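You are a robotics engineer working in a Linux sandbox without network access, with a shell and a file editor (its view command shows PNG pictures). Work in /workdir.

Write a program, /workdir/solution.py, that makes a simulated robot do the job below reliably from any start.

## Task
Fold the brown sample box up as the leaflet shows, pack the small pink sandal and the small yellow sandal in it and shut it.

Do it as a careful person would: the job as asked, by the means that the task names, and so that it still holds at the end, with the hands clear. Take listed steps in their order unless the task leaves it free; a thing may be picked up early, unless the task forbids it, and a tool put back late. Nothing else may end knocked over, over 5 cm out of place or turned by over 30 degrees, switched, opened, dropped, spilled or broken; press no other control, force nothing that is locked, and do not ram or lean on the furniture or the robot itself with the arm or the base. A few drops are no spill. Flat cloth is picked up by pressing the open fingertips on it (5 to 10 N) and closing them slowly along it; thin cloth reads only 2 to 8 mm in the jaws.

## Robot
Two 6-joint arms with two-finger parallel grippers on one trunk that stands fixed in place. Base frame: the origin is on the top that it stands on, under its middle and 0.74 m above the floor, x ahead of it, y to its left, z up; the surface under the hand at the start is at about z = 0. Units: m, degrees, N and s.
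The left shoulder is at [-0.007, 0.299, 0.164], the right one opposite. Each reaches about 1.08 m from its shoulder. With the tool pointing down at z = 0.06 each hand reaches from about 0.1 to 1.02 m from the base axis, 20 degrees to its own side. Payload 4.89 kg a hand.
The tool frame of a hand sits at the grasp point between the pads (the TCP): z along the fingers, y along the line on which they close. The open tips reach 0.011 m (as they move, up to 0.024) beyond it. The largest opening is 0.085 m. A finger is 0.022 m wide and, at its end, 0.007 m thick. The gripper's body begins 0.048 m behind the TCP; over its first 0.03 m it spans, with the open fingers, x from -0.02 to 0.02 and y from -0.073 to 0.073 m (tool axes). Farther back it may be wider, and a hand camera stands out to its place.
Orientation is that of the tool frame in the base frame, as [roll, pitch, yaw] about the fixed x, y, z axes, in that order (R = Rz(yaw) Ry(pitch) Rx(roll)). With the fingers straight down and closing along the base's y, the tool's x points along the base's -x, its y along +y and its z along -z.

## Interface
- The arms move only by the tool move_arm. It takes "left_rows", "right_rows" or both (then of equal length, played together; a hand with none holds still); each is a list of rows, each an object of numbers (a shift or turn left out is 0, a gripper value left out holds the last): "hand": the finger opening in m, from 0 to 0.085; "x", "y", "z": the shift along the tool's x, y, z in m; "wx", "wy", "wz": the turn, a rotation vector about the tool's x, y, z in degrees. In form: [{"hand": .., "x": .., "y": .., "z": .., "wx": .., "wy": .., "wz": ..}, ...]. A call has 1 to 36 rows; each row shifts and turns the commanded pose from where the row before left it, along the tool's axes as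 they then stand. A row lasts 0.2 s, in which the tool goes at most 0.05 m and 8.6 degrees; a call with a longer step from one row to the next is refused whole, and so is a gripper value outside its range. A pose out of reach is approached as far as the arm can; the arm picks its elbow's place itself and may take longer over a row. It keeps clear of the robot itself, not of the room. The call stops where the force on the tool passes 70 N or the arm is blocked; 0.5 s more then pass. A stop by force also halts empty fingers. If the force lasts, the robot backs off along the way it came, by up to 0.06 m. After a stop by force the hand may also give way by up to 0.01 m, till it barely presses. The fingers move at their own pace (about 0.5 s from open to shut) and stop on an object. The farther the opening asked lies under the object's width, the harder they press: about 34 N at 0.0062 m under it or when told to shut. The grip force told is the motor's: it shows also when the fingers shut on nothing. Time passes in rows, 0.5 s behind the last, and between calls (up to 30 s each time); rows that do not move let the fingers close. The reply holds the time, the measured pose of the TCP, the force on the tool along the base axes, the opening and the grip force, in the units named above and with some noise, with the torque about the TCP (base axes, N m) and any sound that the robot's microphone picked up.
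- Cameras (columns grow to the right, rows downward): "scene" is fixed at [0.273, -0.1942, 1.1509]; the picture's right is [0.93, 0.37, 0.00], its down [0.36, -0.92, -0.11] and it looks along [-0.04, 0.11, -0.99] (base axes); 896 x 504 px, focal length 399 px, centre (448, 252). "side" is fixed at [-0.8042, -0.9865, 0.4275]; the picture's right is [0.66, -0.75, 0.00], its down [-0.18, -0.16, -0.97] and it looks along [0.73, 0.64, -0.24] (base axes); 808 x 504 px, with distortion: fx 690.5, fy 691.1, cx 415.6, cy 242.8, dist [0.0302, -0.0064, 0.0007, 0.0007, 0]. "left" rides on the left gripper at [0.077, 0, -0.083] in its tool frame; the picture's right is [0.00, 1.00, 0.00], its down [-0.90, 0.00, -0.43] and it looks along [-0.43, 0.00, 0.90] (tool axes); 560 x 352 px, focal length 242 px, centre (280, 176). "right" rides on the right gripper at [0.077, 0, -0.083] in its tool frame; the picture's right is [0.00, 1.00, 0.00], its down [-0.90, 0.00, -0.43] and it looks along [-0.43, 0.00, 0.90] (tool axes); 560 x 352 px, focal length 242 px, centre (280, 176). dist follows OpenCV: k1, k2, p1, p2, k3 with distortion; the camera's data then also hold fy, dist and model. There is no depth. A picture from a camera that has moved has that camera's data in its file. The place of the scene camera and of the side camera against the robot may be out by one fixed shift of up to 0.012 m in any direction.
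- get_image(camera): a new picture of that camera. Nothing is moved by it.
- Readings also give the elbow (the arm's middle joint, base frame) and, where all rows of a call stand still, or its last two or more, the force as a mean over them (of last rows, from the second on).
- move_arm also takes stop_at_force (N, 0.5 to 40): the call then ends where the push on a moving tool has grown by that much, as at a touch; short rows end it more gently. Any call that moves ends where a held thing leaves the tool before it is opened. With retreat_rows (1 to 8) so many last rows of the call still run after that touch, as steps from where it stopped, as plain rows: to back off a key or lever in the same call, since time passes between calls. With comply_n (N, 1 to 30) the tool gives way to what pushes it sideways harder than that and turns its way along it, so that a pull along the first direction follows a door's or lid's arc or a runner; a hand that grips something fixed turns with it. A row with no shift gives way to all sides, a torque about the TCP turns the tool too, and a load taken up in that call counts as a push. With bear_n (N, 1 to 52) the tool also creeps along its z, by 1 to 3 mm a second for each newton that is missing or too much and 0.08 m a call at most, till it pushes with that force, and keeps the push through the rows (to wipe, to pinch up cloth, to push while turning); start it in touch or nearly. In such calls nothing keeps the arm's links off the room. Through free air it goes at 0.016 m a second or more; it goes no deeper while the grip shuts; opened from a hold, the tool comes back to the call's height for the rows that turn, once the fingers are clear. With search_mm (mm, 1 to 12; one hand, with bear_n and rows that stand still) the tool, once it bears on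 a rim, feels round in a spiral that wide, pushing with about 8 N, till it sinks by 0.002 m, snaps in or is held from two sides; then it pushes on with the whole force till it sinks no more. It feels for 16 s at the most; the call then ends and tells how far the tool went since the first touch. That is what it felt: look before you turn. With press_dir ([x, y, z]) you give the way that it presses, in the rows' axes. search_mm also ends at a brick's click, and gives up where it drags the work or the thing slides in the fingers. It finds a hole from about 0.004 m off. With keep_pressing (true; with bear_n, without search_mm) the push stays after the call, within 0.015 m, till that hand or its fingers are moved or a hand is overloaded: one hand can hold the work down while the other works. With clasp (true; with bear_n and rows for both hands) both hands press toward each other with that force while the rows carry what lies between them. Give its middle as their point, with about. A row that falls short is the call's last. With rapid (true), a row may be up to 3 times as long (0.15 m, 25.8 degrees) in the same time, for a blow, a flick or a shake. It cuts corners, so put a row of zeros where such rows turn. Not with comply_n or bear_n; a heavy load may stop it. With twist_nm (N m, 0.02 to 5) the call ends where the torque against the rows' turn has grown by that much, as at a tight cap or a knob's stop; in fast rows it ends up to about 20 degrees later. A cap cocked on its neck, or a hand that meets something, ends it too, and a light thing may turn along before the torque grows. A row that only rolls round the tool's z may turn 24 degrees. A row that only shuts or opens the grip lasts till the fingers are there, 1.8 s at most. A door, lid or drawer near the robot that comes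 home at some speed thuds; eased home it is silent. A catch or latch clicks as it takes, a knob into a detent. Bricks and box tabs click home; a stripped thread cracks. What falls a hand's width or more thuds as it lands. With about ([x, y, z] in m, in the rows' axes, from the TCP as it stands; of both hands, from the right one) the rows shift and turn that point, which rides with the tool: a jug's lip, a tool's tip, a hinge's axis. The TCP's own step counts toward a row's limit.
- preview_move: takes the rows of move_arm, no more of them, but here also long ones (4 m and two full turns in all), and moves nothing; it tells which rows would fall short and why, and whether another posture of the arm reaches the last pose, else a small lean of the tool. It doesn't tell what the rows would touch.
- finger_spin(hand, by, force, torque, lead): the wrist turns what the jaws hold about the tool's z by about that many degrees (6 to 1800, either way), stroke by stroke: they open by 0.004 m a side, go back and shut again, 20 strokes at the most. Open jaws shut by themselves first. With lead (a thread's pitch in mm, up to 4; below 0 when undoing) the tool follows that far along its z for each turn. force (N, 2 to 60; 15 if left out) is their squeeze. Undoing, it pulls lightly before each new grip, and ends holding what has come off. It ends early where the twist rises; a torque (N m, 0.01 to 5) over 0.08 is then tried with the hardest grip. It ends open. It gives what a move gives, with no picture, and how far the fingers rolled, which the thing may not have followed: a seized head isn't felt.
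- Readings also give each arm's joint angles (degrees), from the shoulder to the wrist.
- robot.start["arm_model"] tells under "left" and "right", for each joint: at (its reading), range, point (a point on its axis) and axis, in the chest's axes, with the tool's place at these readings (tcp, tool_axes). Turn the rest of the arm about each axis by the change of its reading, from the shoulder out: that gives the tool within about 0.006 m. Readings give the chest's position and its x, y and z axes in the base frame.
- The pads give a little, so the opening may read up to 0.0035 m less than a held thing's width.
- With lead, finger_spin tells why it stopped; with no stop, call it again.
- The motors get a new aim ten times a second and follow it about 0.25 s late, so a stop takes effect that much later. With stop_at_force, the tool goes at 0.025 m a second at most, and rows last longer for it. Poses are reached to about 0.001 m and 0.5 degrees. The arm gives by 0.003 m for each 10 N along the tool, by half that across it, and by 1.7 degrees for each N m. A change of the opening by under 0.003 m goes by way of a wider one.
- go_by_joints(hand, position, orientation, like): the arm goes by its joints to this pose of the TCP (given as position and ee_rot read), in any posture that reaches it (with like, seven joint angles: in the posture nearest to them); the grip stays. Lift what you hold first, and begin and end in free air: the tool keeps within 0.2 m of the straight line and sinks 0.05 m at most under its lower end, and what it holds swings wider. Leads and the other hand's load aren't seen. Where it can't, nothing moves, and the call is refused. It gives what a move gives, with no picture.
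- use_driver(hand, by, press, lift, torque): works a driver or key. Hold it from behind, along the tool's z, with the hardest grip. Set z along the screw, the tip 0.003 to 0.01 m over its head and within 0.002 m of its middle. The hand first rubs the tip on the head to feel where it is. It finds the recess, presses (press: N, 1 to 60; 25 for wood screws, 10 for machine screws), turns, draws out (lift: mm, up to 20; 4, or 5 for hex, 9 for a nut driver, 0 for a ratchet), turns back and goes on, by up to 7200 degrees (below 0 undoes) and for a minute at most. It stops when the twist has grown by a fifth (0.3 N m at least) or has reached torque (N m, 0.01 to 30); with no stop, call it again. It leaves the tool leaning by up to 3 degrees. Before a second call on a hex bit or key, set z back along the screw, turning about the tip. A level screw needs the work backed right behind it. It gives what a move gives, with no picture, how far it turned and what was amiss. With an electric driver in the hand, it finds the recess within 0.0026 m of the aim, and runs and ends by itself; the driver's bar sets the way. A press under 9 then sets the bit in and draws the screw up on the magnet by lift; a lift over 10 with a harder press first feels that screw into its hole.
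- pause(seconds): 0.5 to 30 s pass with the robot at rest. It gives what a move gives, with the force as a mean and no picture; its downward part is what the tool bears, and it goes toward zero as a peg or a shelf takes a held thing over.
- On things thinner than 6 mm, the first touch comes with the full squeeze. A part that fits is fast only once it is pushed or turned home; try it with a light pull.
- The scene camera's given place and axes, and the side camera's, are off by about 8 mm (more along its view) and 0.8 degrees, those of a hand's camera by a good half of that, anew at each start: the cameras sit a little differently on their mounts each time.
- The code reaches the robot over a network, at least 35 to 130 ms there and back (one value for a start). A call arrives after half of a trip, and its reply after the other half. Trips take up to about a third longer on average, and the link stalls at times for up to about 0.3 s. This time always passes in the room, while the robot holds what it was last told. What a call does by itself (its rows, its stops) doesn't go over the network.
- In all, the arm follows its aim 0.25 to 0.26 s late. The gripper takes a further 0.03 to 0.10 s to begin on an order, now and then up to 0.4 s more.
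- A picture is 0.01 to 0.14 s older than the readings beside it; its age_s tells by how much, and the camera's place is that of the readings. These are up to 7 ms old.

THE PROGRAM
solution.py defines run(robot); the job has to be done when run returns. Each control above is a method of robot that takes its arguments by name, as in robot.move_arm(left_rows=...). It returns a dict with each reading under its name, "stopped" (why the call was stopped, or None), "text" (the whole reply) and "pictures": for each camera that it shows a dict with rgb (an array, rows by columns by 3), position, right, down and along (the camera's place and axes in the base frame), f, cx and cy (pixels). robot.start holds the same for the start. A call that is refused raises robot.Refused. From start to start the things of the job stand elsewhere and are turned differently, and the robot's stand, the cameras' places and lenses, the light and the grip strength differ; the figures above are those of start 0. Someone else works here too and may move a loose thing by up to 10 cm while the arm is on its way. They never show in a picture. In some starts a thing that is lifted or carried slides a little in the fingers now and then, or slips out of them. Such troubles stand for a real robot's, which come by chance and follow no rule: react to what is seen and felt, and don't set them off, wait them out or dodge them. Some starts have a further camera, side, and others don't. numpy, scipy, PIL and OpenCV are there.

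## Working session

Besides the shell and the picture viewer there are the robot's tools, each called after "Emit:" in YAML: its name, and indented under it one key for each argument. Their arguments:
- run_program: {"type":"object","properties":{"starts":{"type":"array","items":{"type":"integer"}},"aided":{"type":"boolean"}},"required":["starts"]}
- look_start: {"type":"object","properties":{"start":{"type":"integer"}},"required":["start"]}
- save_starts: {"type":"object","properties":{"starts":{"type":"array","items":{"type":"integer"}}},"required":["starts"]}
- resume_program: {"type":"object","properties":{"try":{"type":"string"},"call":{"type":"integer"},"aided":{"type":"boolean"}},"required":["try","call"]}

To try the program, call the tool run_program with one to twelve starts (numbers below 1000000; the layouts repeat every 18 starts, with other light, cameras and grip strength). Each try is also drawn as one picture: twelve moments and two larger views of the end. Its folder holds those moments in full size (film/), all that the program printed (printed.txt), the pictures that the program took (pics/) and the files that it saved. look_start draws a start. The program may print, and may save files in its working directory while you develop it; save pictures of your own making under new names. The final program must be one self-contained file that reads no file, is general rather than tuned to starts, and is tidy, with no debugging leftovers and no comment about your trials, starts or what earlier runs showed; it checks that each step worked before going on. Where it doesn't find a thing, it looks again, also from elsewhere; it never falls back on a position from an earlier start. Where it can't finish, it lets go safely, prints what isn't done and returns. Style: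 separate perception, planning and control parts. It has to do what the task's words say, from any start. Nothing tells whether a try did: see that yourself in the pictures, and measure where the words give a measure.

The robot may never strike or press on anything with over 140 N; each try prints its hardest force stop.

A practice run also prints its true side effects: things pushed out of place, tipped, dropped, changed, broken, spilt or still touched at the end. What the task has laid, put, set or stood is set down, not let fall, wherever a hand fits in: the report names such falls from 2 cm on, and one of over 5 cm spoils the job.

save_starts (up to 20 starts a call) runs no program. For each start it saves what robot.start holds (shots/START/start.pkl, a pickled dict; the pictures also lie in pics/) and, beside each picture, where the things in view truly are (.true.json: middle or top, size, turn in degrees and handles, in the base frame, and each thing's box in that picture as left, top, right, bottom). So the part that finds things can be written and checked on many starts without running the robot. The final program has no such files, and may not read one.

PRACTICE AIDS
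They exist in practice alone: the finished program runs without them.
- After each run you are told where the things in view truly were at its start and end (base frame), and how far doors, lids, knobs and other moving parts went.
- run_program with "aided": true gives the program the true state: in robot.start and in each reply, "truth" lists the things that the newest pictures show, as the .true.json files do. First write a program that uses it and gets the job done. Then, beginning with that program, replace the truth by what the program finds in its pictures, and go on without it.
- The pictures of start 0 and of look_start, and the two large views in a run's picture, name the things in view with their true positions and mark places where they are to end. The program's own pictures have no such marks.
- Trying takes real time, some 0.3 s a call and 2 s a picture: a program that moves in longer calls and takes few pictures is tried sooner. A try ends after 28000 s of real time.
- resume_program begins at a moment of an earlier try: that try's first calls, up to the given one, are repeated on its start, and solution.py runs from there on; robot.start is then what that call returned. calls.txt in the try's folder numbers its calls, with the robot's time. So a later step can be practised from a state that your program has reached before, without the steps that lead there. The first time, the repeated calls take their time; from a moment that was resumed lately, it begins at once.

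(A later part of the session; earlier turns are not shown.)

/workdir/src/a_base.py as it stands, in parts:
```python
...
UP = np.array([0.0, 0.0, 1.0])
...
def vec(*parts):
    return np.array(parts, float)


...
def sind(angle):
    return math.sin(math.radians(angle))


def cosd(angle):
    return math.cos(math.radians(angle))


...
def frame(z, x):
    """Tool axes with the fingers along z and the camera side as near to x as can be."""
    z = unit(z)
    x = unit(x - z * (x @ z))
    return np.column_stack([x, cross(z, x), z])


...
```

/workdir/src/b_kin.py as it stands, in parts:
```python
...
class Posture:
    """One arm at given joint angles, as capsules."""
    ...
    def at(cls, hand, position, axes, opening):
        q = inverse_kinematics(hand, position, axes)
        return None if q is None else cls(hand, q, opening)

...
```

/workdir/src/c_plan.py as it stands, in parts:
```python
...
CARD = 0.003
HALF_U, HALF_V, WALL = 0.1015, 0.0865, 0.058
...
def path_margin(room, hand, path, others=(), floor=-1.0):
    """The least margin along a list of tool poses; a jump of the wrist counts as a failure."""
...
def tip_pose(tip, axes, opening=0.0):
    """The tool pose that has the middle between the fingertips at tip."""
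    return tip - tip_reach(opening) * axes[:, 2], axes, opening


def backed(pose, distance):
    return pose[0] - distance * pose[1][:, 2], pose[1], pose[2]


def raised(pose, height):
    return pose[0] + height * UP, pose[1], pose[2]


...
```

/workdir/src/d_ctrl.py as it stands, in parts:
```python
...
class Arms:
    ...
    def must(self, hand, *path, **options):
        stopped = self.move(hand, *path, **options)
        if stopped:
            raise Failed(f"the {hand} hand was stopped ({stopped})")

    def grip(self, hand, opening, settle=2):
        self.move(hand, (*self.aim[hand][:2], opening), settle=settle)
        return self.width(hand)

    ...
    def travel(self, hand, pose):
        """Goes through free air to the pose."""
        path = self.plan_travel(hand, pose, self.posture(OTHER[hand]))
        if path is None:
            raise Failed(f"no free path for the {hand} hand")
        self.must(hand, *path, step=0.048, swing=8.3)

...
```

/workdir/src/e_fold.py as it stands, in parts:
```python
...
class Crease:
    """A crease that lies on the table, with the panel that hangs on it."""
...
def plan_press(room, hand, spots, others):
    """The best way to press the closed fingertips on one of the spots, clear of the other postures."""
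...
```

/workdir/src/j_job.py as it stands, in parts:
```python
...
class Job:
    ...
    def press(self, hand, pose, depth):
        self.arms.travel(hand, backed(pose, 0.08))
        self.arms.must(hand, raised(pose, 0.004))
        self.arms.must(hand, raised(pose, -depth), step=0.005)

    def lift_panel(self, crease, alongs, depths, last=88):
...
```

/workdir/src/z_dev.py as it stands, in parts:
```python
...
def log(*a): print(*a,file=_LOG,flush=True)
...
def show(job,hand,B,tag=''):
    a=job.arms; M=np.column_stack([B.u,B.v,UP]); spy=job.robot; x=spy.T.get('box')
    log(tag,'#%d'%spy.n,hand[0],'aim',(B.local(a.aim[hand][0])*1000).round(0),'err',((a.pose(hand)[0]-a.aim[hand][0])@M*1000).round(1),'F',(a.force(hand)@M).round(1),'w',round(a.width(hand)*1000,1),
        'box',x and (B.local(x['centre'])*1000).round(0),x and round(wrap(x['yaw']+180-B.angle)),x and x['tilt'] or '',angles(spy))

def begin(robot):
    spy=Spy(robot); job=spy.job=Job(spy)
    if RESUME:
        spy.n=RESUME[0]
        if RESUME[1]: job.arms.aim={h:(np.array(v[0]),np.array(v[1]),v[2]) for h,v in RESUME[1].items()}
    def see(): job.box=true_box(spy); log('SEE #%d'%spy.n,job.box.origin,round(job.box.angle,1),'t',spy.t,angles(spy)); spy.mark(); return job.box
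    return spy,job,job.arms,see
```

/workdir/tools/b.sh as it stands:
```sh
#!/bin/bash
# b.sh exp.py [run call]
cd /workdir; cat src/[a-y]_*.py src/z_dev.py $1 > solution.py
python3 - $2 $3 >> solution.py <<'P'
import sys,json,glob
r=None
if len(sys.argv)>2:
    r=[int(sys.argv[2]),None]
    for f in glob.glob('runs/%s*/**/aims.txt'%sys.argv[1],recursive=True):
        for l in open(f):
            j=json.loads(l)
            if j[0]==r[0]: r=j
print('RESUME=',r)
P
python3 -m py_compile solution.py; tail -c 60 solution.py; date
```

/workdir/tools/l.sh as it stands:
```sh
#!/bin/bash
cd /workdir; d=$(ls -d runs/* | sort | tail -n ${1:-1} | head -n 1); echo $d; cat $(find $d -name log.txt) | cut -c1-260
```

```bash
cd /workdir; cat > exp/x2.py <<'E'
def vz(box,v,z,elev,cam,w=0.0,u=0.0):
    ray=cosd(elev)*box.v+sind(elev)*UP
    return tip_pose(box.at(u,v,z),frame(-ray,cam*box.u),w)
def jaws(box,lo,up,cam,u=0.0):
    d=vec(*up)-vec(*lo); w=np.linalg.norm(d); elev=math.degrees(math.atan2(-d[0],d[1])); m=(vec(*up)+vec(*lo))/2
    return vz(box,*m,elev,cam,min(w,0.085),u)
def front_paths(box,cam):
    pol=lambda a,r:(HALF_V+r*cosd(a),0.0015+r*sind(a))
    roll=[vz(box,*p,45,cam) for p in [(0.21,0.03),(0.195,0.009),(0.166,0.009),pol(15,0.075),pol(30,0.068),pol(50,0.06),pol(70,0.06),pol(82,0.075),(0.075,0.098),(0.052,0.088),(0.043,0.066),(0.046,0.045),(0.054,0.034)]]
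    pinch=[]
    for d,zo,vo in ((-55,0.03,0.135),(-45,0.036,0.11),(-30,0.04,0.092),(-15,0.038,0.089),(0,0.035,0.089),(15,0.03,0.089),(30,0.025,0.089),(45,0.02,0.089),(60,0.018,0.089),(75,0.017,0.089)):
        r=0.044; sh=vo-0.089
        pinch.append(jaws(box,(vo,zo),(0.083+sh-r*cosd(d)-0.002*sind(d),0.061-r*sind(d)+0.002*cosd(d)),cam))
    pinch.append(vz(box,0.0835,0.017,90,cam,0.0))
    return roll,pinch
def run(robot):
    spy,job,a,see=begin(robot); box=see(); h='left'
    job.lift_panel(Crease(box.at(0,0.149),box.v,0.058),(0,),(0.17,0.21)); box=see()
    best=(-1,)
    for cam in (1,-1):
        roll,pinch=front_paths(box,cam); m=min(path_margin(job.room,h,roll),path_margin(job.room,h,pinch))
        s,hold=plan_press(job.room,'right',[box.at(u,v,CARD) for u in (0,0.04,-0.04) for v in (-0.03,-0.07)],[Posture.at(h,*p) for p in roll+pinch])
        log(cam,m,s)
        if min(m,s)>best[0]: best=(min(m,s),roll,pinch,hold)
    _,roll,pinch,hold=best
    a.travel(h,backed(roll[0],0.06)); job.press('right',hold,0.008); show(job,'right',box,'hold')
    for p in roll: a.must(h,p,step=0.01); show(job,h,box,'roll')
    a.must(h,roll[-2],roll[-3],roll[-4],vz(box,0.08,0.13,45,np.sign(roll[0][1][:,0]@box.u)),vz(box,0.17,0.13,45,np.sign(roll[0][1][:,0]@box.u))); show(job,h,box,'free'); see()
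    a.must(h,(pinch[0][0]+0.03*box.v+0.01*UP,*pinch[0][1:])); show(job,h,box,'before')
    for p in pinch: a.must(h,p,step=0.01); show(job,h,box,'pinch')
    a.must(h,p,settle=2); show(job,h,box,'pinch')
    a.grip(h,0.04); show(job,h,box,'open'); a.must(h,raised(a.aim[h],0.08)); a.must('right',backed(hold,0.08)); see()
E
tools/b.sh exp/x2.py 018 70
```

```text
e-19, 1.9792271397770907e-19, -0.9999999999999999]], 0.0]}]
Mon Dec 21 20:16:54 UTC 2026
```

Emit:
resume_program:
  try: "018_start4"
  call: 70
  aided: true

```text
start 4: the program crashed; ended at 154 s after 1 calls; force stops 0; side effects: sample box right back ear is still touched; picture: runs/019_start4/film.png
truly, at the start (base frame, m): brown sample box middle [0.184, -0.26, 0.002], turned 173.0 degrees; small pink sandal middle [0.038, 0.195, 0.015], turned 5.0 degrees; brown sample box inside top [0.184, -0.262, 0.003], turned 173.0 degrees; small yellow sandal middle [0.106, 0.099, 0.015], turned -174.0 degrees; grey t-shirt middle [0.43, -0.019, 0.047]; folded teal t-shirt middle [0.467, -0.724, 0.029], turned -89.0 degrees; folded teal t-shirt middle [0.484, -0.719, 0.009], turned -91.0 degrees; brown sample box left front ear middle [0.327, -0.165, 0.002], turned to -0.0 degrees (shut 90.0, open 0.0); box leaflet middle [0.626, -0.286, 0.133], turned -88.0 degrees; jewel stud middle [0.438, 0.234, 0.022], turned 0.0 degrees; brown sample box left lid wing middle [0.274, -0.503, 0.002], turned to 0.0 degrees (shut 90.0, open 0.0); brown sample box inner wall middle [0.206, -0.082, 0.002], turned to -0.0 degrees (shut 90.0, open 0.0); brown sample box wall top middle [0.202, -0.113, 0.002], turned to -0.0 degrees (shut 90.0, open 0.0); brown sample box left side middle [0.314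, -0.276, 0.002], turned to 0.0 degrees (shut 90.0, open 0.0); bent shank middle [0.257, 0.212, 0.035], turned 0.0 degrees; brown sample box left back ear middle [0.3, -0.388, 0.002], turned to 0.0 degrees (shut 90.0, open 0.0)
truly, at the end (base frame, m): brown sample box middle [0.16, -0.237, 0.002], turned 166.0 degrees; small pink sandal middle [0.038, 0.195, 0.015], turned 5.0 degrees; brown sample box inside top [0.159, -0.238, 0.003], turned 166.0 degrees; small yellow sandal middle [0.106, 0.099, 0.015], turned -174.0 degrees; low glitter strap middle [0.524, 0.302, 0.025], turned 0.0 degrees; tall silver strap middle [0.47, 0.302, 0.034], turned 0.0 degrees; jewel stud middle [0.438, 0.234, 0.022], turned 0.0 degrees; padded heel pin middle [0.498, 0.386, 0.033], turned 0.0 degrees; grey t-shirt middle [0.43, -0.019, 0.047]; right footbed middle [0.311, 0.294, 0.033], turned 0.0 degrees; pegged heel middle [0.494, 0.458, 0.026], turned 0.0 degrees
truly, parts that move: brown sample box left front ear turns from 90 (shut) to 0 (open) degrees: -0 at the start, -1 to 113.3 on the way, 56.5 at the end; brown sample box left lid wing turns from 90 (shut) to 0 (open) degrees: 0 at the start, 0 to 0.2 on the way, 0.2 at the end; brown sample box inner wall turns from 90 (shut) to 0 (open) degrees: -0 at the start, -0 to -0 on the way, -0 at the end; brown sample box wall top turns from 90 (shut) to 0 (open) degrees: -0 at the start, -0 to -0 on the way, -0 at the end; brown sample box left side turns from 90 (shut) to 0 (open) degrees: 0 at the start, 0 to 84.6 on the way, 70.1 at the end; brown sample box left back ear turns from 90 (shut) to 0 (open) degrees: 0 at the start, -1 to 0 on the way, -1 at the end; brown sample box right side turns from 90 (shut) to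 0 (open) degrees: 69.8 at the start, 54.2 to 69.8 on the way, 54.3 at the end; brown sample box right front ear turns from 90 (shut) to 0 (open) degrees: -1.1 at the start, -1.1 to -1.1 on the way, -1.1 at the end
Traceback (most recent call last):
  File "solution.py", line 741, in run
    job.lift_panel(Crease(box.at(0,0.149),box.v,0.058),(0,),(0.17,0.21)); box=see()
    ~~~~~~~~~~~~~~^^^^^^^^^^^^^^^^^^^^^^^^^^^^^^^^^^^^^^^^^^^^^^^^^^^^^^
  File "solution.py", line 594, in lift_panel
    arms.rest(hand) if hand == "left" else None
    ~~~~~~~~~^^^^^^
  File "solution.py", line 450, in rest
    self.travel(hand, REST[hand])
    ~~~~~~~~~~~^^^^^^^^^^^^^^^^^^
  File "solution.py", line 446, in travel
    self.must(hand, *path, step=0.048, swing=8.3)
    ~~~~~~~~~^^^^^^^^^^^^^^^^^^^^^^^^^^^^^^^^^^^^
  File "solution.py", line 409, in must
    raise Failed(f"the {hand} hand was stopped ({stopped})")
<run_path>.Failed: the left hand was stopped (fell short)
```

```bash
cd /workdir; tools/l.sh
```

```text
runs/019_start4
SEE #70 [ 0.16  -0.237  0.   ] -13.4 t 0 lbe=-1 lfe=56 ls=70 rbe=-4 rfe=-1 rs=54
```

```bash
cd /workdir; ls; ls runs | tail -5; wc -l src/*.py exp/*.py tools/*; cat tools/b.sh; cat src/a_base.py src/b_kin.py
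```

```text
__pycache__
exp
old
pics
runs
shots
solution.py
src
start0
tools
v
015_start2
016_start7
017_start4
018_start4
019_start4
   71 src/a_base.py
  119 src/b_kin.py
  137 src/c_plan.py
  124 src/d_ctrl.py
  115 src/e_fold.py
  104 src/j_job.py
   53 src/z_dev.py
    5 exp/x1.py
   32 exp/x2.py
   15 tools/b.sh
    2 tools/l.sh
   15 tools/mont.py
   11 tools/s1.py
   15 tools/s2.py
   18 tools/s3.py
   18 tools/s4.py
   86 tools/srch.py
    9 tools/summ.py
   10 tools/t2.py
   14 tools/t_kin.py
  973 total
#!/bin/bash
# b.sh exp.py [run call]
cd /workdir; cat src/[a-y]_*.py src/z_dev.py $1 > solution.py
python3 - $2 $3 >> solution.py <<'P'
import sys,json,glob
r=None
if len(sys.argv)>2:
    r=[int(sys.argv[2]),None]
    for f in glob.glob('runs/%s*/**/aims.txt'%sys.argv[1],recursive=True):
        for l in open(f):
            j=json.loads(l)
            if j[0]==r[0]: r=j
print('RESUME=',r)
P
python3 -m py_compile solution.py; tail -c 60 solution.py; date
import math
import re

import cv2
import numpy as np
from scipy import ndimage, optimize
from scipy.spatial.transform import Rotation

# ----------------------------------------------------------------------------------------------
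# Geometry
# ----------------------------------------------------------------------------------------------

UP = np.array([0.0, 0.0, 1.0])
HANDS = ("left", "right")
OTHER = {"left": "right", "right": "left"}


def vec(*parts):
    return np.array(parts, float)


def unit(v):
    v = np.asarray(v, float)
    return v / math.sqrt(v @ v)


def cross(a, b):
    return vec(a[1] * b[2] - a[2] * b[1], a[2] * b[0] - a[0] * b[2], a[0] * b[1] - a[1] * b[0])


def sind(angle):
    return math.sin(math.radians(angle))


def cosd(angle):
    return math.cos(math.radians(angle))


def wrap(angle):
    return (angle + 180.0) % 360.0 - 180.0


def heading(angle):
    return vec(cosd(angle), sind(angle), 0.0)


def azimuth(v):
    return math.degrees(math.atan2(v[1], v[0]))


def turn(axis, angle):
    x, y, z = unit(axis)
    k = np.array([[0, -z, y], [z, 0, -x], [-y, x, 0]])
    return np.eye(3) + sind(angle) * k + (1 - cosd(angle)) * (k @ k)


def frame(z, x):
    """Tool axes with the fingers along z and the camera side as near to x as can be."""
    z = unit(z)
    x = unit(x - z * (x @ z))
    return np.column_stack([x, cross(z, x), z])


def pointing_down(yaw, lean=0.0, toward=0.0):
    """Fingers down, camera side at azimuth yaw, the wrist leaning toward another azimuth."""
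    return turn(heading(toward + 90), lean) @ frame(-UP, heading(yaw))


def steps(first, last, size):
    return np.linspace(first, last, max(1, math.ceil(abs(last - first) / size - 1e-9)) + 1)[1:]


# ----------------------------------------------------------------------------------------------
# Planning: arm kinematics and clearances
# ----------------------------------------------------------------------------------------------

MIRROR = {"right": vec(1, 1, 1), "left": vec(1, -1, 1)}
SHOULDER = vec(0.06, -0.42, 0.164)
JOINT_RANGE = np.array([[-170, 170], [-95, 112], [2, 164], [-66, 273], [-170, 170], [-175, 175]], float)
UPPER_ARM, FOREARM, WRIST_OFFSET, WRIST_LINK, TOOL_LENGTH = 0.425, 0.392, 0.134, 0.1, 0.242
ARM_RADII = vec(0.082, 0.06, 0.05, 0.055, 0.038, 0.04, 0.04, 0.04)
HAND_RADII = vec(0.042, 0.024, *[0.006, 0.006, 0.014, 0.011, 0.018] * 2)
RADII = np.concatenate([ARM_RADII, HAND_RADII])
POLE = (np.array([[0, 0, 0], [0.03, 0, 0.085], [-0.01, 0, 0.09]]),
        np.array([[0, 0, 0.04], [-0.1, 0, 0.085], [-0.16, 0, 1.0]]), vec(0.05, 0.035, 0.02))


def tip_reach(opening):
    """How far the fingertips stand out beyond the grasp point."""
    return math.sqrt(0.0575 ** 2 - (opening / 2 - 0.0057) ** 2) - 0.033


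def inverse_kinematics(hand, position, axes):
    m = MIRROR[hand]
    z, x = axes[:, 2] * m, axes[:, 0] * m
    wrist = position * m - TOOL_LENGTH * z - SHOULDER
    radius = math.hypot(wrist[0], wrist[1])
    if radius < WRIST_OFFSET + 0.001:
        return None
    pan = math.atan2(wrist[1], wrist[0]) - math.asin(WRIST_OFFSET / radius)
    ahead, aside = vec(math.cos(pan), math.sin(pan), 0), vec(-math.sin(pan), math.cos(pan), 0)
    link = cross(z, aside)
    if link @ link < 0.04:
        return None
    link = unit(link)
    root = wrist - WRIST_LINK * link
    r, h = root @ ahead, root[2]
    c = (r * r + h * h - UPPER_ARM ** 2 - FOREARM ** 2) / (2 * UPPER_ARM * FOREARM)
    if abs(c) > 1:
        return None
    elbow = math.acos(c)
    lift = math.atan2(r, h) - math.atan2(FOREARM * math.sin(elbow), UPPER_ARM + FOREARM * c)
    q = np.degrees([pan, lift, elbow, lift + elbow - math.atan2(-link[2], link @ ahead),
                    math.acos(z @ aside), math.atan2(cross(-link, x) @ z, -link @ x)])
    q[3] = (q[3] + 66) % 360 - 66
    return q


def forward_kinematics(hand, q):
    """The tool's place and axes, and the two ends of each arm link."""
    m = MIRROR[hand]
    ahead, aside = heading(q[0]), heading(q[0] + 90)
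    upper = sind(q[1]) * ahead + cosd(q[1]) * UP
    fore = sind(q[1] + q[2]) * ahead + cosd(q[1] + q[2]) * UP
    link = cosd(q[1] + q[2] - q[3]) * ahead - sind(q[1] + q[2] - q[3]) * UP
    z = cosd(q[4]) * aside + sind(q[4]) * cross(aside, link)
    x = -cosd(q[5]) * link - sind(q[5]) * cross(z, link)
    hub = SHOULDER + 0.138 * aside
    elbow = SHOULDER + 0.007 * aside + UPPER_ARM * upper
    first = elbow + FOREARM * fore
    second = first + (WRIST_OFFSET - 0.007) * aside
    wrist = second + WRIST_LINK * link
    links = np.array([(SHOULDER - 0.16 * UP, SHOULDER - 0.01 * UP), (hub - 0.1 * aside, hub + 0.02 * aside),
                      (hub, hub + 0.4 * upper), (elbow + 0.02 * aside, elbow + 0.14 * aside),
                      (elbow + 0.01 * fore, first), (first - 0.02 * aside, first + 0.12 * aside),
                      (second - 0.01 * link, second + 0.11 * link), (wrist - 0.02 * z, wrist + 0.06 * z)])
    return (wrist + TOOL_LENGTH * z) * m, np.column_stack([x * m, cross(z * m, x * m), z * m]), links * m


def hand_links(opening):
    t, half = tip_reach(opening), opening / 2
    links = [((0, 0, -0.15), (0, 0, -0.10)), ((0.08, -0.008, -0.09), (0.08, 0.008, -0.09))]
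    for s in (1, -1):
        links += [((x, s * (half + 0.004), t - 0.005), (x, s * (half + 0.008), t - 0.04)) for x in (-0.006, 0.006)]
        links += [((0, s * (half + 0.012), t - 0.045), (0, s * (half + 0.02), t - 0.052)),
                  ((0, s * (half + 0.022), t - 0.052), (0, s * (0.052 + opening * 0.12), -0.065 - opening / 4)),
                  ((0, s * (half + 0.008), t - 0.05), (0, s * 0.013, -0.077))]
    return np.array(links)


def capsule_gap(first, second):
    """The least distance between two sets of capsules, each as (starts, ends, radii)."""
    a, b = first[0][:, None], second[0][None]
    u, v, w = first[1][:, None] - a, second[1][None] - b, a - b
    uu, uv, vv = (u * u).sum(-1) + 1e-12, (u * v).sum(-1), (v * v).sum(-1) + 1e-12
    uw, vw = (u * w).sum(-1), (v * w).sum(-1)
    s = np.clip((uv * vw - vv * uw) / np.maximum(uu * vv - uv * uv, 1e-14), 0, 1)
    t = np.clip((uv * s + vw) / vv, 0, 1)
    s = np.clip((uv * t - uw) / uu, 0, 1)
    apart = np.sqrt(((w + s[..., None] * u - t[..., None] * v) ** 2).sum(-1))
    return float((apart - first[2][:, None] - second[2][None]).min())


class Posture:
    """One arm at given joint angles, as capsules."""

    def __init__(self, hand, q, opening):
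        self.hand, self.q, self.opening = hand, q, opening
        self.position, self.axes, links = forward_kinematics(hand, q)
        self.links = np.concatenate([links, self.position + hand_links(opening) @ self.axes.T])

    @classmethod
    def at(cls, hand, position, axes, opening):
        q = inverse_kinematics(hand, position, axes)
        return None if q is None else cls(hand, q, opening)

    def part(self, first=0, last=None):
        return self.links[first:last, 0], self.links[first:last, 1], RADII[first:last]

    def own_margin(self):
        """What is to spare toward the joint limits, the arm itself, the pole and the table."""
        joints = np.minimum(self.q - JOINT_RANGE[:, 0], JOINT_RANGE[:, 1] - self.q).min()
        table = (self.links[4:10, :, 2].min(1) - RADII[4:10]).min()
        return min((joints - 3) * 0.003, table - 0.01, capsule_gap(self.part(1), POLE),
                   capsule_gap(self.part(5), self.part(0, 1)) - 0.025, capsule_gap(self.part(5), self.part(1, 3)) - 0.045,
                   capsule_gap(self.part(8), self.part(4, 5)) - 0.045)

    def margin_to(self, other):
        return capsule_gap(self.part(), other.part()) - 0.025
```

```bash
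cd /workdir; cat src/c_plan.py src/d_ctrl.py
```

```text
# ----------------------------------------------------------------------------------------------
# Planning: the room, the box and free paths
# ----------------------------------------------------------------------------------------------

CARD = 0.003
HALF_U, HALF_V, WALL = 0.1015, 0.0865, 0.058
EAR_V = 0.083
INNER_V, INNER = 0.151, 0.056
LID_V, FLAP_V, FLAP = -0.145, -0.308, 0.048
WING_U, WING = 0.096, 0.046


class Failed(Exception):
    """A step that can't be done or didn't work."""


class Box:
    """The box's place: u runs to its left side, v to its front wall."""

    def __init__(self, x, y, angle):
        self.origin, self.angle = vec(x, y, 0.0), wrap(angle)
        self.u, self.v = heading(angle), heading(angle + 90)

    def at(self, u, v, z=0.0):
        return self.origin + u * self.u + v * self.v + z * UP

    def local(self, point):
        return (np.asarray(point) - self.origin) @ np.column_stack([self.u, self.v, UP])


class Room:
    """What stands round the work place, as capsules and the leaflet's slope."""

    def __init__(self):
        self.heaps = (np.array([[0.43, -0.02, 0.01], [0.13, -0.72, -0.04], [0.34, -0.62, -0.03]]),
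                      np.array([[0.43, 0.03, 0.01], [0.13, -0.72, -0.04], [0.6, -0.62, -0.03]]),
                      vec(0.115, 0.15, 0.11))
        self.leaflet_x = 0.49

    def margin(self, posture):
        if posture is None:
            return -1.0
        ends = posture.links[4:]
        x, y, z = ends[..., 0], ends[..., 1], ends[..., 2]
        leaflet = np.max([(self.leaflet_x + 0.7 * z - x) / 1.22, z - 0.27, -0.55 - y, y + 0.05], axis=0)
        return min(posture.own_margin(), float((leaflet - RADII[4:, None]).min()),
                   capsule_gap(posture.part(4), self.heaps))


def free_path(start, goal, margin):
    """Joint angles from start to goal along which margin(q) doesn't get worse than at the ends."""
    least = min(0.0, margin(start), margin(goal)) - 0.002

    def reach(a, b):
        count = max(1, math.ceil(np.abs(b - a).max() / 2.5))
        for i in range(1, count + 1):
            if margin(a + (b - a) * i / count) < least:
                return (i - 1) / count
        return 1.0

    if reach(start, goal) == 1.0:
        return [start, goal]
    rng = np.random.default_rng(1)
    low = np.maximum(np.minimum(start, goal) - vec(35, 35, 45, 45, 30, 40), JOINT_RANGE[:, 0])
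    high = np.minimum(np.maximum(start, goal) + vec(35, 35, 45, 45, 30, 40), JOINT_RANGE[:, 1])
    low[4], high[4] = max(low[4], 20), min(high[4], 160)
    weight = vec(1, 1, 1, 0.5, 0.5, 0.2)
    trees = [([start], [-1]), ([goal], [-1])]

    def grow(tree, target):
        near = int(np.argmin(np.abs((np.array(tree[0]) - target) * weight).sum(1)))
        share = reach(tree[0][near], target)
        if share > 0:
            tree[0].append(tree[0][near] + (target - tree[0][near]) * (share if share == 1.0 else 0.8 * share))
            tree[1].append(near)
        return share

    def branch(tree):
        nodes, i = [], len(tree[0]) - 1
        while i >= 0:
            nodes.append(tree[0][i])
            i = tree[1][i]
        return nodes

    for count in range(1500):
        first, second = trees[count % 2], trees[1 - count % 2]
        if grow(first, rng.uniform(low, high)) > 0 and grow(second, first[0][-1]) == 1.0:
            path = branch(trees[0])[::-1] + branch(trees[1])[1:]
            for _ in range(40):
                if len(path) < 3:
                    break
                i = int(rng.integers(len(path) - 2))
                j = int(rng.integers(i + 1, len(path) - 1))
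                a = path[i] + (path[i + 1] - path[i]) * rng.uniform() ** 2
                b = path[j + 1] + (path[j] - path[j + 1]) * rng.uniform() ** 2
                if reach(path[i], path[j + 1]) == 1.0:
                    path = path[:i + 1] + path[j + 1:]
                elif reach(a, b) == 1.0:
                    path = path[:i + 1] + [a, b] + path[j + 1:]
            return path
    return None


def path_margin(room, hand, path, others=(), floor=-1.0):
    """The least margin along a list of tool poses; a jump of the wrist counts as a failure."""
    least, before = 1.0, None
    for position, axes, opening in path:
        posture = Posture.at(hand, position, axes, opening)
        if posture is None or (before is not None and np.abs(posture.q - before).max() > 120):
            return -1.0
        before = posture.q
        least = min(least, room.margin(posture), *(posture.margin_to(other) for other in others))
        if least <= floor:
            break
    return least


def tip_pose(tip, axes, opening=0.0):
    """The tool pose that has the middle between the fingertips at tip."""
    return tip - tip_reach(opening) * axes[:, 2], axes, opening


def backed(pose, distance):
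    return pose[0] - distance * pose[1][:, 2], pose[1], pose[2]


def raised(pose, height):
    return pose[0] + height * UP, pose[1], pose[2]


def holding_axes(most=35):
    for lean in range(0, most + 1, 17):
        for toward in range(0, 360, 45) if lean else (0,):
            for yaw in range(0, 360, 45):
                yield lean, pointing_down(yaw, lean, toward)


# ----------------------------------------------------------------------------------------------
# Control: the arms
# ----------------------------------------------------------------------------------------------

REST = {"left": (vec(0.3, 0.3, 0.3), pointing_down(180), 0.0),
        "right": (vec(-0.235, -0.625, 0.35), pointing_down(35), 0.0)}


class Arms:
    """Moves the hands along tool poses (position, axes, opening) and keeps track of their aims."""

    def __init__(self, robot, room):
        self.robot, self.room, self.reading = robot, room, robot.start
        self.aim = {hand: (*self.pose(hand), min(0.085, max(0.0, self.width(hand)))) for hand in HANDS}
        self.ceiling = 0.075

    def pose(self, hand):
        return (vec(*self.reading[hand + "_position"]),
                Rotation.from_euler("xyz", self.reading[hand + "_ee_rot"], degrees=True).as_matrix())

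    def force(self, hand):
        return vec(*self.reading[hand + "_contact_force"])

    def width(self, hand):
        return self.reading[hand + "_gripper_width"]

    def posture(self, hand):
        return Posture.at(hand, *self.aim[hand])

    @staticmethod
    def between(start, path, step, swing):
        """The path cut into rows."""
        rows = []
        for pose in path:
            twist = Rotation.from_matrix(start[1].T @ pose[1]).as_rotvec()
            count = max(1, math.ceil(np.linalg.norm(pose[0] - start[0]) / step - 1e-9),
                        math.ceil(math.degrees(np.linalg.norm(twist)) / swing - 1e-9))
            rows += [(start[0] + (pose[0] - start[0]) * i / count,
                      start[1] @ Rotation.from_rotvec(twist * i / count).as_matrix(), pose[2])
                     for i in range(1, count + 1)]
            start = pose
        return rows

    def send(self, hand, poses, **options):
        rows, (position, axes, opening) = [], self.aim[hand]
        for pose in poses:
            change = (*(axes.T @ (pose[0] - position)), *Rotation.from_matrix(axes.T @ pose[1]).as_rotvec(degrees=True))
            rows.append(dict(zip(("x", "y", "z", "wx", "wy", "wz"), map(float, change))))
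            if abs(pose[2] - opening) > 1e-6:
                rows[-1]["hand"] = float(pose[2])
            position, axes, opening = pose
        self.reading = self.robot.move_arm(**{hand + "_rows": rows}, **options)
        self.aim[hand] = poses[-1]
        stopped = self.reading["stopped"]
        done = len(poses)
        if stopped:
            row = re.search(r"row (\d+)", stopped)
            done = min(done, int(row.group(1))) if row else done
        slack = 0.006 + 0.0005 * np.linalg.norm(self.force(hand))
        if stopped or np.linalg.norm(self.pose(hand)[0] - poses[-1][0]) > slack:
            self.aim[hand] = (*self.pose(hand), poses[done - 1][2])
            stopped = stopped or "fell short"
        return stopped, done

    def move(self, hand, *path, step=0.04, swing=7.5, settle=0, **options):
        """Follows the path; returns why it ended early, or None. A card's edge that leaves the pads is no stop."""
        rows = self.between(self.aim[hand], path, step, swing)
        rows += [rows[-1]] * settle
        for _ in range(len(rows) // 36 + 12):
            stopped, done = self.send(hand, rows[:36], **options)
            if stopped and "held thing" not in stopped:
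                return stopped
            rows = self.between(self.aim[hand], rows[done - 1:], step, swing) if stopped else rows[done:]
            if not rows:
                return None
        return "stopped again and again"

    def must(self, hand, *path, **options):
        stopped = self.move(hand, *path, **options)
        if stopped:
            raise Failed(f"the {hand} hand was stopped ({stopped})")

    def grip(self, hand, opening, settle=2):
        self.move(hand, (*self.aim[hand][:2], opening), settle=settle)
        return self.width(hand)

    def plan_travel(self, hand, pose, other):
        start, goal = inverse_kinematics(hand, *self.aim[hand][:2]), inverse_kinematics(hand, *pose[:2])
        if start is None or goal is None:
            return None
        opening = max(pose[2], self.aim[hand][2])
        ends = [Posture(hand, q, opening) for q in (start, goal)]
        lowest = min(self.ceiling, *((end.links[8:, :, 2].min(1) - HAND_RADII).min() for end in ends))

        def margin(q):
            posture = Posture(hand, q, opening)
            height = (posture.links[8:, :, 2].min(1) - HAND_RADII).min()
            return min(self.room.margin(posture), posture.margin_to(other), height - lowest)

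        corners = free_path(start, goal, margin)
        if corners is None:
            return None
        path, last = [], self.aim[hand]
        dense = [(*forward_kinematics(hand, a + (b - a) * share)[:2], pose[2]) for a, b in zip(corners, corners[1:])
                 for share in steps(0, 1, 1 / max(1.0, np.abs(b - a).max()))]
        for here, ahead in zip(dense, dense[1:]):
            if (np.linalg.norm(ahead[0] - last[0]) > 0.047
                    or np.trace(last[1].T @ ahead[1]) < 1 + 2 * cosd(8.2)):
                path.append(here)
                last = here
        return path + [pose]

    def travel(self, hand, pose):
        """Goes through free air to the pose."""
        path = self.plan_travel(hand, pose, self.posture(OTHER[hand]))
        if path is None:
            raise Failed(f"no free path for the {hand} hand")
        self.must(hand, *path, step=0.048, swing=8.3)

    def rest(self, hand):
        if np.linalg.norm(self.aim[hand][0] - REST[hand][0]) > 0.01:
            self.travel(hand, REST[hand])
```

```bash
cd /workdir; cat src/e_fold.py src/j_job.py
```

```text
# ----------------------------------------------------------------------------------------------
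# Planning: the folds
# ----------------------------------------------------------------------------------------------

class Crease:
    """A crease that lies on the table, with the panel that hangs on it."""

    def __init__(self, middle, out, reach):
        self.middle, self.out, self.reach = middle + CARD / 2 * UP, out, reach
        self.along = cross(UP, out)

    def ray(self, angle):
        return cosd(angle) * self.out + sind(angle) * UP

    def point(self, angle, radius, along=0.0):
        return self.middle + along * self.along + radius * self.ray(angle)

    def grasp(self, angle, along, camera, opening, radius=0.05):
        return self.point(angle, radius, along), frame(-self.ray(angle), camera * self.along), opening


def side_crease(box, side):
    return Crease(box.at(side * HALF_U, 0), side * box.u, WALL + 0.0005)


def best_of(options):
    """The option with the highest score; options yields (score, option)."""
    return max(options, key=lambda scored: scored[0], default=(-1.0, None))


def plan_press(room, hand, spots, others):
    """The best way to press the closed fingertips on one of the spots, clear of the other postures."""
    best = (-1.0, None)
    for spot in spots:
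        for lean, axes in holding_axes():
            pose, cost = tip_pose(spot, axes), lean * 1e-4
            if best[0] >= 0.03 - cost:
                continue
            score = min(0.03, path_margin(room, hand, [pose, backed(pose, 0.07)], others, best[0] + cost)) - cost
            if score > best[0]:
                best = (score, pose)
    return best


def plan_lift(room, crease, alongs, depths, last=88):
    """One hand pins the blank while the other pushes on the panel's edge and carries it up."""
    best = (-1.0, None)
    for hand in HANDS:
        for along in alongs:
            for yaw in (90, -90):
                axes = pointing_down(azimuth(crease.out) + yaw)
                start = tip_pose(crease.point(0, crease.reach + 0.015, along), axes)
                path = [raised(start, 0.09), start, tip_pose(crease.point(last, 0.045, along), axes)]
                path.append(raised(path[-1], 0.05))
                own = path_margin(room, hand, path)
                if min(own, 0.03) <= best[0]:
                    continue
                spots = [crease.point(0, -depth, along) + CARD / 2 * UP for depth in depths]
                score, hold = plan_press(room, OTHER[hand], spots, [Posture.at(hand, *pose) for pose in path])
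                if min(own, score) > best[0]:
                    best = (min(own, score), (hand, along, axes, hold))
    return best


def resting(hand):
    return Posture.at(hand, *REST[hand])


def plan_alone(room, paths):
    """The best hand for the best of the paths, with the other hand at rest."""
    return best_of((min(0.03, path_margin(room, hand, path, [resting(OTHER[hand])])) - cost, (hand, path))
                   for cost, path in paths for hand in HANDS)


def overfold_paths(crease, first, last, alongs):
    for along in alongs:
        for camera in (1, -1):
            start = crease.grasp(first, along, camera, 0.04)
            arc = [crease.grasp(angle, along, camera, 0.0) for angle in steps(first, last, 7.5)]
            yield abs(along) * 0.05, [backed(start, 0.07), start] + arc


def ear_paths(box, side, end):
    """One finger stands on the base in the corner, the other sweeps the ear round toward it."""
    def spot(inward, outward):
        return box.at(side * (HALF_U - inward), end * (EAR_V + outward), CARD)

    anchor = spot(0.018, -0.042)
    tips = [spot(-0.031, 0.026)]
    for angle, radius in ((10, 0.03), (30, 0.032), (50, 0.034), (70, 0.036), (90, 0.038), (105, 0.04), (115, 0.042)):
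        tips.append(spot(radius * sind(angle) - 0.007 * cosd(angle), radius * cosd(angle) + 0.007 * sind(angle)))
    for camera in (1, -1):
        path = []
        for tip in tips:
            span = np.linalg.norm(tip - anchor)
            across = unit(unit(tip - anchor) + 0.06 * UP)
            axes = frame(-UP + across * across[2], camera * cross(UP, across))
            path.append(tip_pose(anchor + across * span / 2, axes, max(span - 0.007, 0.003)))
        yield 0.0, [(path[0][0] + 0.08 * UP + 0.03 * side * box.u, *path[0][1:])] + path


def carry_paths(box, goal, wall_angle, sides=(1, -1)):
    """The box is slid to the goal by a side wall."""
    swing = wrap(goal.angle - box.angle)
    count = max(1, math.ceil(abs(swing) / 7), math.ceil(np.linalg.norm(goal.origin - box.origin) / 0.02))
    stages = [Box(*(box.origin + (goal.origin - box.origin) * share)[:2], box.angle + swing * share)
              for share in np.linspace(0, 1, count + 1)[1:]]
    for side in sides:
        for along in (0.0, 0.04, -0.04):
            for camera in (1, -1):
                start = side_crease(box, side).grasp(wall_angle, along, camera, 0.04)
                yield abs(along) * 0.05, [backed(start, 0.06), start] + [
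                    side_crease(stage, side).grasp(wall_angle, along, camera, 0.0) for stage in stages]


# ----------------------------------------------------------------------------------------------
# Control: the job
# ----------------------------------------------------------------------------------------------

WORK = Box(0.17, -0.205, -14)


class Job:
    def __init__(self, robot):
        self.robot, self.room = robot, Room()
        self.arms = Arms(robot, self.room)

    def need(self, scored, what):
        if scored[0] < -0.004:
            raise Failed(f"no room to {what}")
        return scored[1]

    def press(self, hand, pose, depth):
        self.arms.travel(hand, backed(pose, 0.08))
        self.arms.must(hand, raised(pose, 0.004))
        self.arms.must(hand, raised(pose, -depth), step=0.005)

    def lift_panel(self, crease, alongs, depths, last=88):
        arms = self.arms
        hand, along, axes, hold = self.need(plan_lift(self.room, crease, alongs, depths, last), "lift a panel")
        holder = OTHER[hand]
        arms.rest(hand) if hand == "left" else None
        start = tip_pose(crease.point(0, crease.reach + 0.015, along) - 0.003 * UP, axes)
        if hand == "right":
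            arms.rest(holder)
            arms.travel(hand, raised(start, 0.09))
            self.press(holder, hold, 0.010)
        else:
            self.press(holder, hold, 0.010)
            arms.travel(hand, raised(start, 0.09))
        show(self, holder, self.box, "hold")
        arms.must(hand, raised(start, 0.005))
        arms.must(hand, start, step=0.005)
        show(self, hand, self.box, "down")
        radius = crease.reach - 0.0085

        def pose(angle):
            return tip_pose(crease.point(angle, radius, along) + 0.005 * crease.out - 0.003 * cosd(angle) * UP, axes)

        arms.must(hand, pose(0), step=0.005)
        show(self, hand, self.box, "push")
        for part in ((0, 20), (20, 40), (40, 60)):
            arms.must(hand, *[pose(angle) for angle in steps(*part, 5)])
            show(self, hand, self.box, part[1])
        arms.must(hand, *[tip_pose(crease.point(angle, radius + 0.002, along) + 0.005 * crease.out, axes) for angle in steps(60, last, 7)])
        show(self, hand, self.box, "top")
        arms.must(hand, raised(tip_pose(crease.point(65, 0.058, along) + 0.008 * crease.out, axes), 0.0),
                  raised(tip_pose(crease.point(50, 0.065, along) + 0.008 * crease.out, axes), 0.06))
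        arms.must(holder, backed(hold, 0.08))
        show(self, hand, self.box, "free")

    def alone(self, paths, what):
        hand, path = self.need(plan_alone(self.room, paths), what)
        self.arms.rest(OTHER[hand])
        self.arms.travel(hand, path[0])
        return hand, path

    def overfold(self, crease, first, last, alongs):
        arms = self.arms
        hand, path = self.alone(overfold_paths(crease, first, last, alongs), "fold a panel")
        arms.must(hand, path[1])
        show(self, hand, self.box, "at")
        arms.grip(hand, 0.0)
        show(self, hand, self.box, "shut")
        arms.must(hand, *path[2:])
        show(self, hand, self.box, "over")
        back = [p for p, angle in zip(path[2:], steps(first, last, 7.5)) if angle >= 0.6 * (last - 14) - 3][::-1]
        arms.must(hand, *back)
        arms.grip(hand, 0.04)
        arms.must(hand, backed(arms.aim[hand], 0.07))
        show(self, hand, self.box, "free")

    def carry(self, goal, wall_angle, sides):
        arms = self.arms
        hand, path = self.alone(carry_paths(self.box, goal, wall_angle, sides), "move the box")
        arms.must(hand, path[1])
        show(self, hand, self.box, "at")
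        arms.grip(hand, 0.0)
        show(self, hand, self.box, "shut")
        arms.must(hand, *path[2:], settle=1)
        show(self, hand, goal, "there")
        arms.grip(hand, 0.04)
        arms.must(hand, backed(arms.aim[hand], 0.07))
        show(self, hand, goal, "free")

    def fold_ear(self, side, end):
        arms = self.arms
        hand, path = self.alone(ear_paths(self.box, side, end), "fold an ear")
        arms.must(hand, raised(path[1], 0.004))
        show(self, hand, self.box, "above")
        arms.must(hand, raised(path[1], -0.005), step=0.005)
        show(self, hand, self.box, "planted")
        for k in (2, 5, 8):
            arms.must(hand, *[raised(pose, -0.005) for pose in path[k:k + 3]])
            show(self, hand, self.box, "sweep")
        arms.must(hand, *[raised(pose, -0.005) for pose in path[9:4:-1]])
        arms.must(hand, raised(arms.aim[hand], 0.085))
        show(self, hand, self.box, "free")
```

```bash
cd /workdir; cat src/z_dev.py exp/x1.py exp/x2.py
```

```text
import time, pickle, json
_AIM=open('aims.txt','w')
np.set_printoptions(suppress=True,linewidth=200)
_LOG=open('log.txt','w')
def log(*a): print(*a,file=_LOG,flush=True)
class Spy:
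    """Wraps the robot: counts calls, logs notes, keeps the truth."""
    def __init__(s,robot):
        s.job=None; s.r=robot; s.start=robot.start; s.n=0; s.T={}; s.take(robot.start); s.Refused=robot.Refused; s.t=0
    def mark(s):
        if s.job: print(json.dumps([s.n,{h:[v[0].tolist(),v[1].tolist(),v[2]] for h,v in s.job.arms.aim.items()}]),file=_AIM,flush=True)
    def take(s,rep):
        if 'truth' in rep: s.T={t['name'].replace('brown sample box','').strip() or 'box':t for t in rep['truth']}
        s.t=rep.get('time',0)
    def __getattr__(s,k):
        def f(**kw):
            s.mark()
            rep=getattr(s.r,k)(**kw)
            if k!='preview_move': s.n+=1
            s.take(rep)
            if k=='move_arm':
                nt=[l[:170] for l in rep['text'].split('\n') if l and not re.match(r'(time|left_|right_|chest|left joints|right joints)',l) and 'stops so far' not in l]
                if nt: log('  NOTE #%d'%s.n,nt)
            return rep
        return f
def angles(spy):
    sh=lambda k:''.join(w[0] for w in k.split()) if ' ' in k else k
    return ' '.join('%s=%.0f'%(sh(k),v['now']) for k,v in sorted(spy.T.items()) if 'now' in v and abs(v['now'])>0.7)
def true_box(spy):
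    T=spy.T; b=T['box']; az=b['yaw']+180; est=[]
    for k,t in T.items():
        if k in('left side','right side','front wall','back wall'):
            a=azimuth(t['axis']); est.append(wrap((a-az)*4)/4)
    B=Box(*b['centre'][:2],az); d=[]
    for k,t in T.items():
        if k in('lid flap','inner wall','lid') and 'pivot' in t and t['pivot'][2]<0.006:
            l=B.local(t['pivot']); d.append((l[1],l[0]))
    if d:
        d=np.array(d); az-=math.degrees((d[:,0]*d[:,1]).sum()/(d[:,0]**2).sum())
    return Box(*b['centre'][:2],az)
def show(job,hand,B,tag=''):
    a=job.arms; M=np.column_stack([B.u,B.v,UP]); spy=job.robot; x=spy.T.get('box')
    log(tag,'#%d'%spy.n,hand[0],'aim',(B.local(a.aim[hand][0])*1000).round(0),'err',((a.pose(hand)[0]-a.aim[hand][0])@M*1000).round(1),'F',(a.force(hand)@M).round(1),'w',round(a.width(hand)*1000,1),
        'box',x and (B.local(x['centre'])*1000).round(0),x and round(wrap(x['yaw']+180-B.angle)),x and x['tilt'] or '',angles(spy))

def begin(robot):
    spy=Spy(robot); job=spy.job=Job(spy)
    if RESUME:
        spy.n=RESUME[0]
        if RESUME[1]: job.arms.aim={h:(np.array(v[0]),np.array(v[1]),v[2]) for h,v in RESUME[1].items()}
    def see(): job.box=true_box(spy); log('SEE #%d'%spy.n,job.box.origin,round(job.box.angle,1),'t',spy.t,angles(spy)); spy.mark(); return job.box
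    return spy,job,job.arms,see
def run(robot):
    spy,job,a,see=begin(robot)
    for s,e in ((1,1),(-1,1),(-1,-1),(1,-1)):
        see(); job.fold_ear(s,e)
    see()
def vz(box,v,z,elev,cam,w=0.0,u=0.0):
    ray=cosd(elev)*box.v+sind(elev)*UP
    return tip_pose(box.at(u,v,z),frame(-ray,cam*box.u),w)
def jaws(box,lo,up,cam,u=0.0):
    d=vec(*up)-vec(*lo); w=np.linalg.norm(d); elev=math.degrees(math.atan2(-d[0],d[1])); m=(vec(*up)+vec(*lo))/2
    return vz(box,*m,elev,cam,min(w,0.085),u)
def front_paths(box,cam):
    pol=lambda a,r:(HALF_V+r*cosd(a),0.0015+r*sind(a))
    roll=[vz(box,*p,45,cam) for p in [(0.21,0.03),(0.195,0.009),(0.166,0.009),pol(15,0.075),pol(30,0.068),pol(50,0.06),pol(70,0.06),pol(82,0.075),(0.075,0.098),(0.052,0.088),(0.043,0.066),(0.046,0.045),(0.054,0.034)]]
    pinch=[]
    for d,zo,vo in ((-55,0.03,0.135),(-45,0.036,0.11),(-30,0.04,0.092),(-15,0.038,0.089),(0,0.035,0.089),(15,0.03,0.089),(30,0.025,0.089),(45,0.02,0.089),(60,0.018,0.089),(75,0.017,0.089)):
        r=0.044; sh=vo-0.089
        pinch.append(jaws(box,(vo,zo),(0.083+sh-r*cosd(d)-0.002*sind(d),0.061-r*sind(d)+0.002*cosd(d)),cam))
    pinch.append(vz(box,0.0835,0.017,90,cam,0.0))
    return roll,pinch
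def run(robot):
    spy,job,a,see=begin(robot); box=see(); h='left'
    job.lift_panel(Crease(box.at(0,0.149),box.v,0.058),(0,),(0.17,0.21)); box=see()
    best=(-1,)
    for cam in (1,-1):
        roll,pinch=front_paths(box,cam); m=min(path_margin(job.room,h,roll),path_margin(job.room,h,pinch))
        s,hold=plan_press(job.room,'right',[box.at(u,v,CARD) for u in (0,0.04,-0.04) for v in (-0.03,-0.07)],[Posture.at(h,*p) for p in roll+pinch])
        log(cam,m,s)
        if min(m,s)>best[0]: best=(min(m,s),roll,pinch,hold)
    _,roll,pinch,hold=best
    a.travel(h,backed(roll[0],0.06)); job.press('right',hold,0.008); show(job,'right',box,'hold')
    for p in roll: a.must(h,p,step=0.01); show(job,h,box,'roll')
    a.must(h,roll[-2],roll[-3],roll[-4],vz(box,0.08,0.13,45,np.sign(roll[0][1][:,0]@box.u)),vz(box,0.17,0.13,45,np.sign(roll[0][1][:,0]@box.u))); show(job,h,box,'free'); see()
    a.must(h,(pinch[0][0]+0.03*box.v+0.01*UP,*pinch[0][1:])); show(job,h,box,'before')
    for p in pinch: a.must(h,p,step=0.01); show(job,h,box,'pinch')
    a.must(h,p,settle=2); show(job,h,box,'pinch')
    a.grip(h,0.04); show(job,h,box,'open'); a.must(h,raised(a.aim[h],0.08)); a.must('right',backed(hold,0.08)); see()
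```

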